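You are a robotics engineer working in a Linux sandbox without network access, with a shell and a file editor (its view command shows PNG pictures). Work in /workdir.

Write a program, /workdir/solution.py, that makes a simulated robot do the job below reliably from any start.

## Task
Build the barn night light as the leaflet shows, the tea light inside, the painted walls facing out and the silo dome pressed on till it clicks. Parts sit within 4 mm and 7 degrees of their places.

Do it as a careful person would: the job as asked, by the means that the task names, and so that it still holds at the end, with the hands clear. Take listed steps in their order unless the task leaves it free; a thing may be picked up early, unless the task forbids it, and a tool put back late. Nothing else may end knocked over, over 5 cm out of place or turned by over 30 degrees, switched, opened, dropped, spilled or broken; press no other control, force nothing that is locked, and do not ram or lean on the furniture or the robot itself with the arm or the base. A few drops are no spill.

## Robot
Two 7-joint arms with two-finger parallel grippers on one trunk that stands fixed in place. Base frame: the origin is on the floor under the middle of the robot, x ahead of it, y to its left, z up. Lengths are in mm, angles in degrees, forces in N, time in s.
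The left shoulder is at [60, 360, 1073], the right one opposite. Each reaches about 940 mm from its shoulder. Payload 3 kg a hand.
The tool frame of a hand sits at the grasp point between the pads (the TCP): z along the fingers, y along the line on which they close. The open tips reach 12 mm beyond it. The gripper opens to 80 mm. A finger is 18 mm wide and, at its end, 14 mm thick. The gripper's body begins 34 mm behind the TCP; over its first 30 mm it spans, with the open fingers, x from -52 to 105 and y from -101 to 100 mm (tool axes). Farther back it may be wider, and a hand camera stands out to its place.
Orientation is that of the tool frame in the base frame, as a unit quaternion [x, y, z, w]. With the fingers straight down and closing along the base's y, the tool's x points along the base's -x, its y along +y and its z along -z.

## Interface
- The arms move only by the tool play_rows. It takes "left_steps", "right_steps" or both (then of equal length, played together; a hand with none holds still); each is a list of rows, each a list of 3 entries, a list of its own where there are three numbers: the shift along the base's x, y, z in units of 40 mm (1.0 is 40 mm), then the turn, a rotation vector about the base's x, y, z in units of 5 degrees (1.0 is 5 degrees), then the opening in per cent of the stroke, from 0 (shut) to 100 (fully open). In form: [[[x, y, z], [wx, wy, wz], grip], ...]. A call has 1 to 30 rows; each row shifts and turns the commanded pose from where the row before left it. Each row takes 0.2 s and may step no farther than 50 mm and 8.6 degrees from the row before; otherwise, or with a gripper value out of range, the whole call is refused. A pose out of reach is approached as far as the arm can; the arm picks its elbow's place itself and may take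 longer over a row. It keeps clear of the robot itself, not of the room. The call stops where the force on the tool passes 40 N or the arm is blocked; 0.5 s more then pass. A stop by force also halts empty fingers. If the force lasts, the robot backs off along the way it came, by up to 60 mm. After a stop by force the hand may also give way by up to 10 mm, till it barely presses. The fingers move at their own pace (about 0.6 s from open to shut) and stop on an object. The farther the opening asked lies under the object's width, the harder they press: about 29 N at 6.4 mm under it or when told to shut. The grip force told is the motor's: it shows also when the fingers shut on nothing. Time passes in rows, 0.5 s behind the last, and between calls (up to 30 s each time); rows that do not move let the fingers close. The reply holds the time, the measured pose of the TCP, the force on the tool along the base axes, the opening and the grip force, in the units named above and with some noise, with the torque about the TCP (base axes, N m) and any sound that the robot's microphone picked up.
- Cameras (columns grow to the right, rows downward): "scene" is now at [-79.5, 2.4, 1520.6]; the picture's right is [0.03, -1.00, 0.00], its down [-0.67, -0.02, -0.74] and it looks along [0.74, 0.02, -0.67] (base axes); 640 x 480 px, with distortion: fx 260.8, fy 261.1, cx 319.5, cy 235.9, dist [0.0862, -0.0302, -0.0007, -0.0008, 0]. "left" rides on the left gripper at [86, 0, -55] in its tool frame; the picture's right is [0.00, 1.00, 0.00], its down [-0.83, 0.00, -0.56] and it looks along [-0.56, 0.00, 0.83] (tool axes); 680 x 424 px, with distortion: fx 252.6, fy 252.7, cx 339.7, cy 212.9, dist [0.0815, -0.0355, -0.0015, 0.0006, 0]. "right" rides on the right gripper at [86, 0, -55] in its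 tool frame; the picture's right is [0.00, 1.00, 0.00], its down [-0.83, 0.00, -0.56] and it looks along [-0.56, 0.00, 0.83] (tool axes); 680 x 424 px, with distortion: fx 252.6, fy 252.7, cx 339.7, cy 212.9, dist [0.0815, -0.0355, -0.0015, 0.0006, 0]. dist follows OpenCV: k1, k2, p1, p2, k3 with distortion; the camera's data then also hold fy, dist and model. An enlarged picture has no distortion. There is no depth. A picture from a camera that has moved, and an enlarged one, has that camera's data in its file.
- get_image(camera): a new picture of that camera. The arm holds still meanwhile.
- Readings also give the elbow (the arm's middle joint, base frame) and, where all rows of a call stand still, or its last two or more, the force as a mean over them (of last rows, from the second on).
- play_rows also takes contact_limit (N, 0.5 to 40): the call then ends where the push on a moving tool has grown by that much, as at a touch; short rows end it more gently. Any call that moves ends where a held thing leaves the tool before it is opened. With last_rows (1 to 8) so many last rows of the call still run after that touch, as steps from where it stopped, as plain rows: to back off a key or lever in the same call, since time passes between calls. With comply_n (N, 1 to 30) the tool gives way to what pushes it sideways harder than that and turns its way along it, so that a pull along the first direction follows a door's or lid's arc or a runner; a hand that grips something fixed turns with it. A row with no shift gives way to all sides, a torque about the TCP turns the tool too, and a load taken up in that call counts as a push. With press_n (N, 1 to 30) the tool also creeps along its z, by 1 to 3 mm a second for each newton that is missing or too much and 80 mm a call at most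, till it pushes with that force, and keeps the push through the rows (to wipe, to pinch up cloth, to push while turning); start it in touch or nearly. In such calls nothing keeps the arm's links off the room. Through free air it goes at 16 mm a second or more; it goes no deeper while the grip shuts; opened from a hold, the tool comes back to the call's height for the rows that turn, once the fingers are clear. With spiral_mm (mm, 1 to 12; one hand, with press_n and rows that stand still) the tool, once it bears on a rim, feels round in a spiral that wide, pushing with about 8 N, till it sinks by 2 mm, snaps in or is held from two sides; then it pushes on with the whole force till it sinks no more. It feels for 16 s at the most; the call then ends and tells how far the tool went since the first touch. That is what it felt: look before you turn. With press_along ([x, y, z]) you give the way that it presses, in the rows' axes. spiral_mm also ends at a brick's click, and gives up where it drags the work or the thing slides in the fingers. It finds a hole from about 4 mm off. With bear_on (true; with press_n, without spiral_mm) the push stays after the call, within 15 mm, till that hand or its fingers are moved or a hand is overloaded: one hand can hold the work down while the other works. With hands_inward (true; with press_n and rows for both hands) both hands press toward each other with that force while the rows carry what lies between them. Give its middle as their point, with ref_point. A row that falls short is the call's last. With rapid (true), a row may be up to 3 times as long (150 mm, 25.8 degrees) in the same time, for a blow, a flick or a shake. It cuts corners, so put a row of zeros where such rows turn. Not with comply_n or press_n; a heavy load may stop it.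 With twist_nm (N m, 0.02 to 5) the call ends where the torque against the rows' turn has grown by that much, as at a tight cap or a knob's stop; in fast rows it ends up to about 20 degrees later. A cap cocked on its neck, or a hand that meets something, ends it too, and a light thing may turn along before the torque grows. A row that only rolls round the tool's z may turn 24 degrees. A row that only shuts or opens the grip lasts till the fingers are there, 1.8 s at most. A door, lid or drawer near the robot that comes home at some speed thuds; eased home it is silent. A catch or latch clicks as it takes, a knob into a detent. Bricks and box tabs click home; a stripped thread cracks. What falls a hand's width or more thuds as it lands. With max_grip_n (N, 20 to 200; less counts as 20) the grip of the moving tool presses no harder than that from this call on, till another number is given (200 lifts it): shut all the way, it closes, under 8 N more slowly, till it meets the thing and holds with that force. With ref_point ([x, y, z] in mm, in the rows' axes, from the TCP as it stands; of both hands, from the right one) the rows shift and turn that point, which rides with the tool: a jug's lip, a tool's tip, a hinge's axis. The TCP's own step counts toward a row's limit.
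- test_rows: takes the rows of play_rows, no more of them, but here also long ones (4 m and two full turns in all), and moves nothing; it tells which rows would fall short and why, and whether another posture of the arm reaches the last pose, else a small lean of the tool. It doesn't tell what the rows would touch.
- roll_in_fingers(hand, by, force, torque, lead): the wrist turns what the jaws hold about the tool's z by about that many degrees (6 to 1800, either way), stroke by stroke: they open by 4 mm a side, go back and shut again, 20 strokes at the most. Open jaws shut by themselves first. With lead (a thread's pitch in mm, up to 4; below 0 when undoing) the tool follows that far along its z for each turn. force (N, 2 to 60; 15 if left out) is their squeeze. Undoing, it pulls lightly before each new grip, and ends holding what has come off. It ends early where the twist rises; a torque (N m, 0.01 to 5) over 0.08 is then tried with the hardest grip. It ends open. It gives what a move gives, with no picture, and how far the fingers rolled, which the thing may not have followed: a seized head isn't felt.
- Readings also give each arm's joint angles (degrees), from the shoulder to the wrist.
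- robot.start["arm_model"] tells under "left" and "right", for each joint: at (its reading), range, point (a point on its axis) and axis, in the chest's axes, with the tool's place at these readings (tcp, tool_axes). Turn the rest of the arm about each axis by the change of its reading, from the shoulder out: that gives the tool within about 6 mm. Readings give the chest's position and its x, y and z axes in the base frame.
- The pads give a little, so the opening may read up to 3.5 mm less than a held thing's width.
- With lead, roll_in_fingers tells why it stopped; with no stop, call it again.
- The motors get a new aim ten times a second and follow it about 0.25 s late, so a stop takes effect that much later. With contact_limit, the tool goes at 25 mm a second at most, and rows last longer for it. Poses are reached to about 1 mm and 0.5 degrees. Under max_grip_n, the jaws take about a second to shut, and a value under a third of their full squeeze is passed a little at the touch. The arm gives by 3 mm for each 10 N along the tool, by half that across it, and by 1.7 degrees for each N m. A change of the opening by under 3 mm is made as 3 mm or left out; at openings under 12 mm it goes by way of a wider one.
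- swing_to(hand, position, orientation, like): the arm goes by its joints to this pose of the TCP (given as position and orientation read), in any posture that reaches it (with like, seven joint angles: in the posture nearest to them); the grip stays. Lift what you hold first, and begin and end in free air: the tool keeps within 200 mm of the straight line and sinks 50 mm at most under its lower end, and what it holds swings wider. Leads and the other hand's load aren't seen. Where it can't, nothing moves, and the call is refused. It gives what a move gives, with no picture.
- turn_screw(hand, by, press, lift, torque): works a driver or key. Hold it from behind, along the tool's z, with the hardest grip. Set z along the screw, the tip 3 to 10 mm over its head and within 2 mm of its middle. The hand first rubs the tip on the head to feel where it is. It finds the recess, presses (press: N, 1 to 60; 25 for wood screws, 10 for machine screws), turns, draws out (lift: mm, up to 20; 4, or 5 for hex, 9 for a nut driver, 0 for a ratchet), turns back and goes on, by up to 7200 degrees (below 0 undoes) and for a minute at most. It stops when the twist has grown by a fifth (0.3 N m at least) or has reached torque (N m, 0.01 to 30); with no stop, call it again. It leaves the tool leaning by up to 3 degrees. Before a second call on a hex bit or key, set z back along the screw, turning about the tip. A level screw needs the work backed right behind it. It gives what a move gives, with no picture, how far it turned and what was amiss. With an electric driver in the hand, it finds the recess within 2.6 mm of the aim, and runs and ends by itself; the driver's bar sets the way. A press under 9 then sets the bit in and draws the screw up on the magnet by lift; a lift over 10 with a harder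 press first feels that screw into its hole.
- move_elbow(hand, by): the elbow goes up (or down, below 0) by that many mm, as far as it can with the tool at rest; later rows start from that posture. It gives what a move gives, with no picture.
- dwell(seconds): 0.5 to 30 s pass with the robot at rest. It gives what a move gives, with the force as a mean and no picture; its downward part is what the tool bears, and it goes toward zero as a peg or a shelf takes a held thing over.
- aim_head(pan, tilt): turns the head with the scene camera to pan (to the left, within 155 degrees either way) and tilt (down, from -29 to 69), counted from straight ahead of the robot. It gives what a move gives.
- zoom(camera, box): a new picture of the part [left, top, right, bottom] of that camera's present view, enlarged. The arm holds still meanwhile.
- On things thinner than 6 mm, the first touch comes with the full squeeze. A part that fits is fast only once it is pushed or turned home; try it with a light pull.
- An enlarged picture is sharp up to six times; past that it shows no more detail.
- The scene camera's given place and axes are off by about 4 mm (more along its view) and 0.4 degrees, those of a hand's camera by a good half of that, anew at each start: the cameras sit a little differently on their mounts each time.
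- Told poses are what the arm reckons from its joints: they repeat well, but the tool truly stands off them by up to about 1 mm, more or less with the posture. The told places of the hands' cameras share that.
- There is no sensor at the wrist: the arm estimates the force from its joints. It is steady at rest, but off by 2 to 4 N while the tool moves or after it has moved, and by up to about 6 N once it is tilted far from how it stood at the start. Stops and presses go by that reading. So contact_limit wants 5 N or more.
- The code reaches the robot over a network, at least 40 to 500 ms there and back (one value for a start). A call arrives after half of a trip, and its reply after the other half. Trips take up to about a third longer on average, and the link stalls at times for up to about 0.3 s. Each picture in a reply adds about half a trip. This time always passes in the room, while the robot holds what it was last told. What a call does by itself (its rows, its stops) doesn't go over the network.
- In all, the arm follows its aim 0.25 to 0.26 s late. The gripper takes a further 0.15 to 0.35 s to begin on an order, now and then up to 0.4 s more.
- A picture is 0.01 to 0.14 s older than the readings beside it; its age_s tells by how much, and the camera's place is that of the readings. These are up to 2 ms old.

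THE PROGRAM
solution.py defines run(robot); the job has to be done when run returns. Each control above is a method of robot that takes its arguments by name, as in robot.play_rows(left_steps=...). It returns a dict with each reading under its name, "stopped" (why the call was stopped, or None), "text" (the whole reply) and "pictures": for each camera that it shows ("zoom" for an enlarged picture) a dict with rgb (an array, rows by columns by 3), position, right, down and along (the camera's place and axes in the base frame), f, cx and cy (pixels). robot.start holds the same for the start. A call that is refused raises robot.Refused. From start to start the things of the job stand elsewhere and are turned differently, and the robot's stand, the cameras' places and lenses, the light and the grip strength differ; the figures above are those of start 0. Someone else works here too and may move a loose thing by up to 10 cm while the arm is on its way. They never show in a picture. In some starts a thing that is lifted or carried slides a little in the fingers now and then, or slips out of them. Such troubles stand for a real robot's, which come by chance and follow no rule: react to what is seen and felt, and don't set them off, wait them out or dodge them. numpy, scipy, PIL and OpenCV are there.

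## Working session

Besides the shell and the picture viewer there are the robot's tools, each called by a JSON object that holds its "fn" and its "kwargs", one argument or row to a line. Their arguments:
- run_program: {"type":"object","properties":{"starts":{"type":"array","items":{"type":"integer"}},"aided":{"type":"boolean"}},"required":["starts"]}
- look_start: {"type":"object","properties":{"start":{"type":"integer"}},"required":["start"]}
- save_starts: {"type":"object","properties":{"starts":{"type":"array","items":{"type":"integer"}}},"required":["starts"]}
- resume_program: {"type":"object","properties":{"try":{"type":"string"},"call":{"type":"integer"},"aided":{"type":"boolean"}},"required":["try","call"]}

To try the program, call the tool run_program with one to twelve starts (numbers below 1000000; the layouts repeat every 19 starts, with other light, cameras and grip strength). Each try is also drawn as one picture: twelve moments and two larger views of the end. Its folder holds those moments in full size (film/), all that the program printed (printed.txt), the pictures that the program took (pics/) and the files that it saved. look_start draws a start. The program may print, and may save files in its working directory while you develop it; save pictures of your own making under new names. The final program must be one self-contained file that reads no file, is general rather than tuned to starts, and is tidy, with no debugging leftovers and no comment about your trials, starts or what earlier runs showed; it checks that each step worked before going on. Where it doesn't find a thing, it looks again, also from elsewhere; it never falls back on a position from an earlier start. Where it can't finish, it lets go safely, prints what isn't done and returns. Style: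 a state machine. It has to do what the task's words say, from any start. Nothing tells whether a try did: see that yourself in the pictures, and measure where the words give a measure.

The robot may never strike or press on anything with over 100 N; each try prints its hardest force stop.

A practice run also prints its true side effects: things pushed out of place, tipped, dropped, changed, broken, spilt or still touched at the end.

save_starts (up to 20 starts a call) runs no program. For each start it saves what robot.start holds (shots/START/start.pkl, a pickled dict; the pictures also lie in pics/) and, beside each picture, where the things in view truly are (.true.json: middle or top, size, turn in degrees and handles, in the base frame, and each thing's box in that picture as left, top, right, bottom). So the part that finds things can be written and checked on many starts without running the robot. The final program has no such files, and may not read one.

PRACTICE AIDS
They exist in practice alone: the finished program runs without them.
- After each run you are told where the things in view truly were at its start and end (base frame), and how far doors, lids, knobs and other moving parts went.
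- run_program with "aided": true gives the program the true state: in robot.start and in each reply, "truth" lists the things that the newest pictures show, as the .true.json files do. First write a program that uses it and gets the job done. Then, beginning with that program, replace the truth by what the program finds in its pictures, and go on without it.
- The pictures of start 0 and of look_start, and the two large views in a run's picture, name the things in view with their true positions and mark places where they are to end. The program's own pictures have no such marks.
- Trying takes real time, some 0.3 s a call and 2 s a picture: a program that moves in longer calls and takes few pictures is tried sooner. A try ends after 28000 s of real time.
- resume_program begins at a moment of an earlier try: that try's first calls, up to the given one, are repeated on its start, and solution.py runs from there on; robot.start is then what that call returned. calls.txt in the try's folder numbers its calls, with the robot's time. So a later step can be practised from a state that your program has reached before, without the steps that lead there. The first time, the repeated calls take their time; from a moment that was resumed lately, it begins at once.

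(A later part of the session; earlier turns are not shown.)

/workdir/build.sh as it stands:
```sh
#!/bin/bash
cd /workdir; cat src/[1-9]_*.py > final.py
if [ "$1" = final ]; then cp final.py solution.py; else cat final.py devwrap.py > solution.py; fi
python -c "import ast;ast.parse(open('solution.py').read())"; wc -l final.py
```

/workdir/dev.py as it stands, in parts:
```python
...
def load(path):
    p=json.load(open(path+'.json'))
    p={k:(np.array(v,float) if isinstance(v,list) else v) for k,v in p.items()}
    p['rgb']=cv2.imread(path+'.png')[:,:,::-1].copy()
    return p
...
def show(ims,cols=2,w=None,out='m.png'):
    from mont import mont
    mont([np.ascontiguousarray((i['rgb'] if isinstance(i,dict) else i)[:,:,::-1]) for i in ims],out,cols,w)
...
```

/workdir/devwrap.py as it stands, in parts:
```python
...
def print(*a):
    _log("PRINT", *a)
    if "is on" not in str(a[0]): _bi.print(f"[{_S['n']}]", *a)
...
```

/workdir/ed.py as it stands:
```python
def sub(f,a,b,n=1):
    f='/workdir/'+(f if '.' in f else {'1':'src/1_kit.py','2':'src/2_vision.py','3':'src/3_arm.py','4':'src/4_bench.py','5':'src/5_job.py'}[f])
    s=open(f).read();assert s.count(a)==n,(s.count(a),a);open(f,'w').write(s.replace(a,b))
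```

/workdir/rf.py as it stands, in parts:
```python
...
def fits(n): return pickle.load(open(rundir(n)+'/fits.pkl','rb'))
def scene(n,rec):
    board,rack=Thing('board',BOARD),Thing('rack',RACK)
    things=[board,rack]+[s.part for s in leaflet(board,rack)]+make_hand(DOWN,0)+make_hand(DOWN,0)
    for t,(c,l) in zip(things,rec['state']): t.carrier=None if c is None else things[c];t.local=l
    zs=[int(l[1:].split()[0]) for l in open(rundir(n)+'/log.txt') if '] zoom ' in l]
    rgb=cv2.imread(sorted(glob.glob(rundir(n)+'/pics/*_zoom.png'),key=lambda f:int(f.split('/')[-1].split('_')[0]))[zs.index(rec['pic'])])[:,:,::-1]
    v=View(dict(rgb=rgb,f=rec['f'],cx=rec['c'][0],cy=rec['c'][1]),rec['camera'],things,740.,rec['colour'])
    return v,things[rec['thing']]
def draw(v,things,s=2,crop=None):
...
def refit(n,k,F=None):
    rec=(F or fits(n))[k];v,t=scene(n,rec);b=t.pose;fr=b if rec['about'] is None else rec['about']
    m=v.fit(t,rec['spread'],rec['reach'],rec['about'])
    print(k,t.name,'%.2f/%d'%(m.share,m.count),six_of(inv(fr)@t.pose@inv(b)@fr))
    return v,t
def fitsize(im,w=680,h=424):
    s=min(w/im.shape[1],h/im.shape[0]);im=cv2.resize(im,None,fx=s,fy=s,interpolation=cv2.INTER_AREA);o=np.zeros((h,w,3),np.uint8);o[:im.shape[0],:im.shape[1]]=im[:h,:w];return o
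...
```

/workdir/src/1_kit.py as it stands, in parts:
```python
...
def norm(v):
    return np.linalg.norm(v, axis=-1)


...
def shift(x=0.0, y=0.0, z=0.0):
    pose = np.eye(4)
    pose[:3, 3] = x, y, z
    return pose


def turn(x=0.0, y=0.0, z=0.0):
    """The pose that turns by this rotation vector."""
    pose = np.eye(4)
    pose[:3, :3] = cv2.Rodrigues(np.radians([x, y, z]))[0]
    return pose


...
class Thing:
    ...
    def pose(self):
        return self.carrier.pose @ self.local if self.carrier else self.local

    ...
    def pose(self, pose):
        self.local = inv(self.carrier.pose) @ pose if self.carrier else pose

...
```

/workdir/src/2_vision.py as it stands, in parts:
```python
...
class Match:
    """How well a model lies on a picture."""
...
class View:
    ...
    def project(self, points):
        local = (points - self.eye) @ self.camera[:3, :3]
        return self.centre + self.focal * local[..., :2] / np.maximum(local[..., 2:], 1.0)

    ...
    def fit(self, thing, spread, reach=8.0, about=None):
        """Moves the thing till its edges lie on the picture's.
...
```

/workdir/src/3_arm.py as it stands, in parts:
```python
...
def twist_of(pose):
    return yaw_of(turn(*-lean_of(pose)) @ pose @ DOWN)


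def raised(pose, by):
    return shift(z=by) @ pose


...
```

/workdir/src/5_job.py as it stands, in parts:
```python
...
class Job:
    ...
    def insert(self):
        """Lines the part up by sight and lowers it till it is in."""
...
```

```bash
cd /workdir && cat ev2.py; cat ev.py | head -40; cat t9.py; cat vt.py | head -20; grep -n "def show" -A14 dev.py
```

```text
from ev import *
R=records(sys.argv[1:]);R=[a for i,a in enumerate(R) if a[2]['thing']>1 or i%4==0]
with mp.Pool(2) as P: res=P.map(one,R,8)
G=collections.defaultdict(list)
for x in res: G[x[0]].append(x)
m=np.array([np.mean([x[1] for x in L]) for L in G.values()]);ng=np.array([x[3] for x in res]);e=np.array([x[4] for x in res if x[0][1]!='scene']);e=e[np.isfinite(e[:,0])]
print('pos %.3f low'%m.mean(),[(' '.join(list(G)[i]),round(float(m[i]),2)) for i in np.argsort(m)[:4]],'neg %.3f %.2f %.2f'%(ng.mean(),np.percentile(ng,97),ng.max()),'xy %.3f'%np.sqrt((e[:,:2]**2).sum(1).mean()))
# evaluate matching on recorded fits: positives vs displaced negatives
import rf,sys,collections,multiprocessing as mp
from rf import *
cv2.setNumThreads(1)
def records(runs):
    out=[]
    for n in runs:
        F=fits(n);log=[l for l in open(rundir(n)+'/log.txt') if ' fit#' in l]
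        for k,(r,l) in enumerate(zip(F,log)):
            sh=float(l.split('/')[0].split()[-1])
            if r['spread'][0]==10 and r['spread'][2]==0 and sh<.8: continue
            if sh<.24: continue
            out.append((n,k,r))
    return out
def kind(v,t,r): return 'scene' if v.eye[2]>1400 else 'table' if t.carrier is None else 'hand' if t.carrier.shape is rf.PALM else 'seat'
def one(a):
    n,k,r=a;v,t=scene(n,r);p0=t.pose
    m=v.fit(t,r['spread'],r['reach'],r['about']);err=np.full(3,np.nan)
    for q in r['truth'] or []:
        d=t.middle()-q['centre']
        if norm(d)<6 and t.name.split()[-1] in q['name']: err=d
    ang=np.random.RandomState(k).uniform(0,6.3);D=shift(*(30+r['reach'])*np.array([np.cos(ang),np.sin(ang)]))
    t.pose=D@p0;neg=v.fit(t,r['spread'],r['reach'],None if r['about'] is None else D@r['about'])
    if norm(t.pose[:3,3]-p0[:3,3])<10: neg=Match()
    nm=t.name.split()[-1] if 'ring' not in t.name else t.name.split()[-2]
    return (nm,kind(v,t,r)),m.share,m.count,neg.share*(neg.count>=12),err,f'{n}#{k}'
def report(R,only=None):
    with mp.Pool(2) as P: res=P.map(one,R,8)
    G=collections.defaultdict(list)
    for x in res: G[x[0]].append(x)
    for g in sorted(G):
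        L=G[g];s=np.array([x[1] for x in L]);ng=np.array([x[3] for x in L]);e=np.array([x[4] for x in L]);e=e[np.isfinite(e[:,0])]
        if only and not only(g,s,ng): continue
        print('%-9s %-5s n%-3d pos %.2f/%.2f %-10s neg %.2f %-10s'%(*g,len(L),np.median(s),s.min(),L[s.argmin()][5],ng.max(),L[ng.argmax()][5]),'xy %.1f z %.1f'%(np.sqrt((e[:,:2]**2).sum(1).mean()),e[:,2].mean()) if len(e) else '')
    print('mean pos %.3f neg %.3f'%(np.mean([np.mean([x[1] for x in L]) for L in G.values()]),np.mean([x[3] for x in res])))
if __name__=='__main__':
    R=records(sys.argv[1:]);R=[a for i,a in enumerate(R) if a[2]['thing']>1 or i%4==0]
    report(R,lambda g,s,ng:s.min()<.8 or ng.max()>.35)
from rf import *
import time
for d in sorted(glob.glob('keep/*')):
    n=d[5:8]+'_'+d.split('start')[1];r=fits(n)[0];v,t=scene(n,r)
    b=Bench.__new__(Bench);b.things=v.things[:-6];t0=time.time();out=[]
    for t in b.things:
        if t.carrier is None: t.local=None
    for t in sorted((t for t in b.things if t.carrier is None), key=lambda t: -t.shape.radius):
        b.search(v,t)
        if not t.known: out.append('MISSING '+t.name)
    print(n,out,'%.1f'%(time.time()-t0))
# offline vision test helpers
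import time,glob,sys
from dev import loadm,show
for f in sorted(glob.glob('/workdir/src/[1-4]_*.py')): exec(compile(open(f).read(),f,'exec'))
np.set_printoptions(suppress=True,precision=2,linewidth=170)
def world():
    W={}
    def add(n,s,c=None,l=None): W[n]=Thing(n,s,W.get(c),l)
    add('board',BOARD);add('rack',RACK)
    for n,s,x,y in[('gable',GABLE,64,105),('wall',WALL,64,35),('pine',PINE,100,-35),('sun',SUNFLOWER,32,-35),('fence',FENCE,82,-100)]:
        for k in(-1,1): add(n+'LR'[k>0],s,'rack',shift(k*x,y))
    add('heart',HEART,'rack',shift(0,-100))
    for n,s in[('roof',ROOF),('red',RED_RING),('w1',WHITE_RING),('w2',WHITE_RING),('dome',DOME),('cup',CUPOLA),('tea',TEA_LIGHT)]: add(n,s)
    return W
def tool(p,h=None):
    h=h or p['hand'];T=shift(*p['st'][h+'_position']);T[:3,:3]=Rotation.from_quat(p['st'][h+'_orientation']).as_matrix();return T
def hand(p,h=None):
    h=h or p['hand']
    if h=='scene': return []
    P=Thing('palm',PALM,None,tool(p,h));o=p['st'][h+'_opening']/2
25:def show(ims,cols=2,w=None,out='m.png'):
26-    from mont import mont
27-    mont([np.ascontiguousarray((i['rgb'] if isinstance(i,dict) else i)[:,:,::-1]) for i in ims],out,cols,w)
28-def rect(p,O,U,V,ur,vr,s=5,grid=10):
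29-    us=np.arange(ur[0],ur[1],1/s);vs=np.arange(vr[1],vr[0],-1/s)
30-    P=np.array(O,float)+us[None,:,None]*np.array(U,float)+vs[:,None,None]*np.array(V,float)
31-    m=proj(p,P).astype(np.float32)
32-    im=cv2.remap(p['rgb'],m[...,0],m[...,1],cv2.INTER_CUBIC)
33-    if grid:
34-        o=im.copy()
35-        for u in np.arange(np.ceil(ur[0]/grid)*grid,ur[1],grid):
36-            X=int(round((u-ur[0])*s));cv2.line(o,(X,0),(X,im.shape[0]),(0,255,255) if u else (255,0,0),1)
37-        for v in np.arange(np.ceil(vr[0]/grid)*grid,vr[1],grid):
38-            Y=int(round((vr[1]-v)*s));cv2.line(o,(0,Y),(im.shape[1],Y),(0,255,255) if v else (255,0,0),1)
39-        im=cv2.addWeighted(im,.7,o,.3,0)
```

```bash
cd /workdir && for s in 19 3 9 6; do grep -h -B1 -A3 "snap" runs/018_start$s/log.txt | grep -v zoom | sed -E 's/ q \[[^]]*\]//; s/ +/ /g' | cut -c1-230 | grep -v "fit.*board\|==" ; echo; done; grep -h "heard" runs/01[78]*/log.txt | sed -E 's/.*heard/heard/' | sort | uniq -c
```

```text
[337 803] play_ r 30 [ 0.1 -0.1 -19.7] 30.0 -> [685.5, -18.0, 868.0] F [-1.3, 1.3, 12.0] o 47.7 
[338 808] odd {"right joints allow a turn about the tool's z of": [150.0, -230.0], 'heard': 'snap'}
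[338 808] play_ r 21 [ 0. 0. -9.3] 30.0 -> [685.8, -18.0, 863.4] F [-1.4, -1.6, 18.8] o 47.4 heard: snap
[339 810] play_ r 2 [0 0 0] -> [685.7, -18.0, 863.3] F [-0.5, -0.4, 0.8] o 59.5 
[340 812] play_ r 8 [-0.1 0. 59.9] -> [683.8, -18.7, 911.8] F [1.6, -0.1, -0.4] o 59.5 

[346 741] play_ r 30 [ 0.2 0. -19.9] 30.0 -> [694.0, -39.7, 868.2] F [-2.3, -1.8, 11.2] o 47.0 
[347 746] odd {"right joints allow a turn about the tool's z of": [140.0, -240.0], 'heard': 'snap'}
[347 746] play_ r 21 [ 0. 0. -9.3] 30.0 -> [693.8, -40.2, 866.3] F [-8.8, -6.4, 25.5] o 47.0 heard: snap
[348 748] play_ r 2 [0 0 0] -> [693.8, -40.3, 866.3] F [-1.2, -1.7, 1.1] o 59.1 
[349 751] play_ r 9 [ 0. -0.1 60. ] -> [693.2, -40.4, 912.7] F [-0.2, -1.0, -0.6] o 59.1 

[329 766] play_ r 30 [ 0.3 -0.2 -19.9] 30.0 -> [681.5, -28.3, 868.5] F [-2.2, -4.7, 14.5] o 47.5 
[330 772] odd {"right joints allow a turn about the tool's z of": [150.0, -230.0], 'heard': 'snap'}
[330 772] play_ r 21 [ 0. 0. -9.3] 30.0 -> [682.0, -28.0, 864.6] F [-5.1, -4.6, 22.3] o 47.0 heard: snap
[331 774] play_ r 2 [0 0 0] -> [682.0, -28.0, 864.6] F [-0.1, -2.0, 2.3] o 59.1 
[332 776] play_ r 8 [ 0. 0. 60.] -> [680.6, -28.9, 912.2] F [0.7, -3.7, 0.8] o 59.1 

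[323 683] play_ r 30 [ 0.3 0.2 -19.4] 30.0 -> [687.6, -6.2, 868.8] F [-4.1, 0.0, 11.4] o 47.9 
[324 688] odd {"right joints allow a turn about the tool's z of": [150.0, -220.0], 'heard': 'snap'}
[324 688] play_ r 21 [ 0. 0. -9.3] 30.0 -> [687.3, -5.9, 867.7] F [-10.3, -3.2, 24.6] o 47.9 heard: snap
[325 690] play_ r 2 [0 0 0] -> [687.3, -5.9, 867.6] F [-1.0, 1.2, 0.1] o 58.5 
[326 692] play_ r 8 [ 0. 0. 59.9] -> [687.4, -6.3, 913.5] F [-0.7, 1.3, 1.0] o 58.5 

      4 heard': 'snap'}
      4 heard: snap
```

```bash
cd /workdir && export OMP_NUM_THREADS=1 && python - <<'E'
from ed import sub
sub('2','''    count: int = 0

    def good''','''    count: int = 0
    least: float = 0.0      # the share among the edges that run the way that fits worst

    def good''')
sub('2','''            points, normals, offsets = points[found], normals[found], offsets[found]
''','''            directions = normals.T @ normals + np.eye(2)
            points, normals, offsets = points[found], normals[found], offsets[found]
''')
sub('2','''            drift, change = six''','''            lens_error = 0.005 * self.focal * (norm(self.project(points) - self.centre) / self.focal) ** 3
            drift, change = six''')
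sub('2','''np.maximum(width * reach * scale, 0.45)''','''np.maximum(width * reach * scale, 0.45 + lens_error / 2)''')
sub('2','''        close = abs(offsets - slopes @ change) < np.maximum(0.5 * scale, 0.9)
        return Match(close.sum() / len(found), len(found))''','''        close = abs(offsets - slopes @ change) < np.maximum(0.5 * scale, 0.9) + lens_error
        shares = np.linalg.eigvals(np.linalg.solve(directions, normals[close].T @ normals[close]))
        return Match(close.sum() / len(found), len(found), shares.real.min())''')
E
./build.sh; cat > t12.py <<'E'
from ev import *
def one(a):
    n,k,r=a;v,t=scene(n,r);P=t.pose;out=[]
    true=11.4 if n=='18_10' and t.name=='back gable' else 0
    ab=shift(*r['about'][:3,3])@turn(z=twist_of(r['about']))
    for d in range(-15,22,3):
        t.pose=raised(P,-d);m=v.fit(t,(.4,.5,1.2,.2,.4,.2),2.2,ab);out.append((P[2,3]-t.pose[2,3]-true,m.share,m.least,m.count))
    return t.name,n,k,np.array(out)
R=[]
for n in '18_19 18_3 18_9 18_6 18_7 18_10 17_4'.split():
    for k,r in enumerate(fits(n)):
        if tuple(r['spread'])==(0.4,0.5,0.4,0.2,0.4,0.2): R.append((n,k,r))
with mp.Pool(2) as P: res=P.map(one,R,4)
pickle.dump(res,open('data/slide.pkl','wb'))
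E
cat > t13.py <<'E'
import pickle,numpy as np,collections
res=pickle.load(open('data/slide.pkl','rb'))
G=collections.defaultdict(list)
for nm,n,k,o in res: G[nm.split()[-1]].append((n,k,o))
for g,L in G.items():
    s='%-9s n%-3d'%(g,len(L))
    for name,f in(('share',lambda o:o[:,1]),('least',lambda o:o[:,2]),('sum',lambda o:(o[:,1]+o[:,2])/2)):
        pos=np.array([f(o)[abs(o[:,0])<2].max(initial=0) for _,_,o in L]);neg=np.array([f(o)[abs(o[:,0])>2.8].max() for _,_,o in L])
        s+=' | %s pos %.2f/%.2f neg %.2f/%.2f wrong %d'%(name,np.median(pos),pos.min(),np.median(neg),neg.max(),(neg>pos).sum())
    print(s,[f'{L[i][0]}#{L[i][1]}' for i in np.flatnonzero(neg>pos)][:4])
E
time python t12.py && python t13.py
```

```text
1395 final.py
light     n14  | share pos 0.75/0.55 neg 0.27/0.33 wrong 0 | least pos 0.67/0.48 neg 0.21/0.29 wrong 0 | sum pos 0.71/0.52 neg 0.24/0.31 wrong 0 []
gable     n39  | share pos 0.74/0.29 neg 0.64/0.92 wrong 6 | least pos 0.61/0.02 neg 0.18/0.48 wrong 5 | sum pos 0.68/0.15 neg 0.37/0.63 wrong 4 ['18_10#140', '18_10#142', '18_10#144', '18_10#154']
cupola    n24  | share pos 0.90/0.77 neg 0.37/0.41 wrong 0 | least pos 0.80/0.65 neg 0.32/0.40 wrong 0 | sum pos 0.86/0.71 neg 0.34/0.40 wrong 0 []
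wall      n20  | share pos 0.93/0.79 neg 0.79/0.85 wrong 0 | least pos 0.70/0.55 neg 0.12/0.35 wrong 0 | sum pos 0.79/0.73 neg 0.42/0.55 wrong 0 []
roof      n10  | share pos 0.89/0.84 neg 0.12/0.27 wrong 0 | least pos 0.83/0.76 neg 0.07/0.12 wrong 0 | sum pos 0.85/0.80 neg 0.09/0.16 wrong 0 []
heart     n10  | share pos 0.66/0.51 neg 0.50/0.57 wrong 0 | least pos 0.37/0.23 neg 0.34/0.39 wrong 3 | sum pos 0.52/0.39 neg 0.40/0.48 wrong 2 ['18_3#148', '18_6#148']
ring      n30  | share pos 0.87/0.78 neg 0.28/0.34 wrong 0 | least pos 0.81/0.66 neg 0.12/0.19 wrong 0 | sum pos 0.84/0.72 neg 0.20/0.24 wrong 0 []
dome      n12  | share pos 0.96/0.86 neg 0.25/0.30 wrong 0 | least pos 0.90/0.79 neg 0.15/0.27 wrong 0 | sum pos 0.93/0.84 neg 0.19/0.29 wrong 0 []
sunflower n20  | share pos 0.90/0.84 neg 0.70/0.77 wrong 0 | least pos 0.70/0.46 neg 0.27/0.41 wrong 0 | sum pos 0.80/0.65 neg 0.45/0.54 wrong 0 []
pine      n20  | share pos 0.94/0.84 neg 0.82/0.90 wrong 0 | least pos 0.80/0.45 neg 0.23/0.46 wrong 0 | sum pos 0.87/0.66 neg 0.51/0.66 wrong 0 []
fence     n16  | share pos 0.78/0.75 neg 0.31/0.35 wrong 0 | least pos 0.76/0.70 neg 0.26/0.31 wrong 0 | sum pos 0.77/0.73 neg 0.26/0.33 wrong 0 []
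real	0m46.842s
user	1m29.050s
sys	0m1.376s
```

```bash
cd /workdir && export OMP_NUM_THREADS=1 && python - <<'E'
import pickle,numpy as np
np.set_printoptions(suppress=True,precision=2,linewidth=200)
res=pickle.load(open('data/slide.pkl','rb'))
for nm,n,k,o in res:
    if (n=='18_10' and nm=='back gable') or nm=='heart':
        s=(o[:,1]+o[:,2])/2;i=np.argsort(-s)[:3]
        print(nm,n,k,[('%.1f:%.2f'%(o[j,0],s[j])) for j in i],int(o[i[0],3]))
E
python - <<'E'
import sys;sys.path.insert(0,'/workdir')
from rf import *
ims=[]
for n,k in(('18_3',148),('18_6',148),('18_19',157)):
    F=fits(n)
    k=[i for i,r in enumerate(F) if tuple(r['spread'])==(0.4,0.5,0.4,0.2,0.4,0.2) and r['thing']==9][0] if n=='18_19' else k
    v,t=refit(n,k,F);ims.append(fitsize(draw(v,[t],4,25),400,500))
show(ims,3)
E
```

```text
heart 18_19 140 ['-0.6:0.41', '-5.3:0.39', '2.4:0.36'] 62
heart 18_19 143 ['-0.1:0.60', '2.6:0.45', '-5.0:0.40'] 64
heart 18_3 148 ['2.7:0.41', '-5.6:0.40', '-0.5:0.39'] 53
heart 18_3 151 ['-0.1:0.60', '2.9:0.48', '-5.4:0.39'] 59
heart 18_9 146 ['0.3:0.46', '2.9:0.40', '-3.6:0.39'] 62
heart 18_9 149 ['0.4:0.61', '3.4:0.43', '6.3:0.39'] 62
heart 18_6 148 ['2.6:0.50', '-5.5:0.42', '-0.9:0.42'] 46
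heart 18_6 151 ['-0.6:0.56', '2.7:0.39', '-5.4:0.36'] 61
back gable 18_10 128 ['-0.1:0.62', '-2.9:0.45', '2.4:0.44'] 250
back gable 18_10 130 ['0.1:0.29', '-16.5:0.28', '-4.9:0.27'] 251
back gable 18_10 132 ['-0.3:0.50', '-1.8:0.43', '-5.0:0.35'] 251
back gable 18_10 134 ['-1.9:0.32', '-11.7:0.29', '0.0:0.27'] 254
back gable 18_10 136 ['-1.3:0.51', '-0.2:0.39', '-13.8:0.33'] 255
back gable 18_10 138 ['-0.8:0.41', '-5.4:0.28', '-7.6:0.27'] 255
back gable 18_10 140 ['-2.8:0.36', '2.9:0.24', '-6.0:0.24'] 256
back gable 18_10 142 ['-2.8:0.34', '-6.1:0.26', '-10.1:0.21'] 256
back gable 18_10 144 ['-2.3:0.44', '-14.1:0.36', '-5.9:0.34'] 255
back gable 18_10 146 ['-1.9:0.41', '8.4:0.33', '-11.2:0.28'] 253
back gable 18_10 148 ['-1.7:0.56', '-13.9:0.41', '-0.7:0.40'] 253
back gable 18_10 150 ['-2.0:0.40', '8.2:0.35', '-11.7:0.31'] 252
back gable 18_10 152 ['-1.9:0.51', '-1.1:0.41', '-5.3:0.36'] 254
back gable 18_10 154 ['-2.2:0.49', '-14.3:0.36', '-7.5:0.35'] 251
heart 17_4 139 ['-0.0:0.48', '-2.0:0.37', '-5.2:0.35'] 55
heart 17_4 142 ['0.2:0.60', '3.2:0.44', '-4.8:0.37'] 58
148 heart 0.48/44 [-0.17  0.14 -0.25 -0.02 -0.04 -0.  ]
148 heart 0.45/44 [-0.12  0.12 -0.19  0.   -0.02  0.  ]
140 heart 0.56/62 [-0.24  0.27 -0.26 -0.01 -0.04 -0.01]
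```

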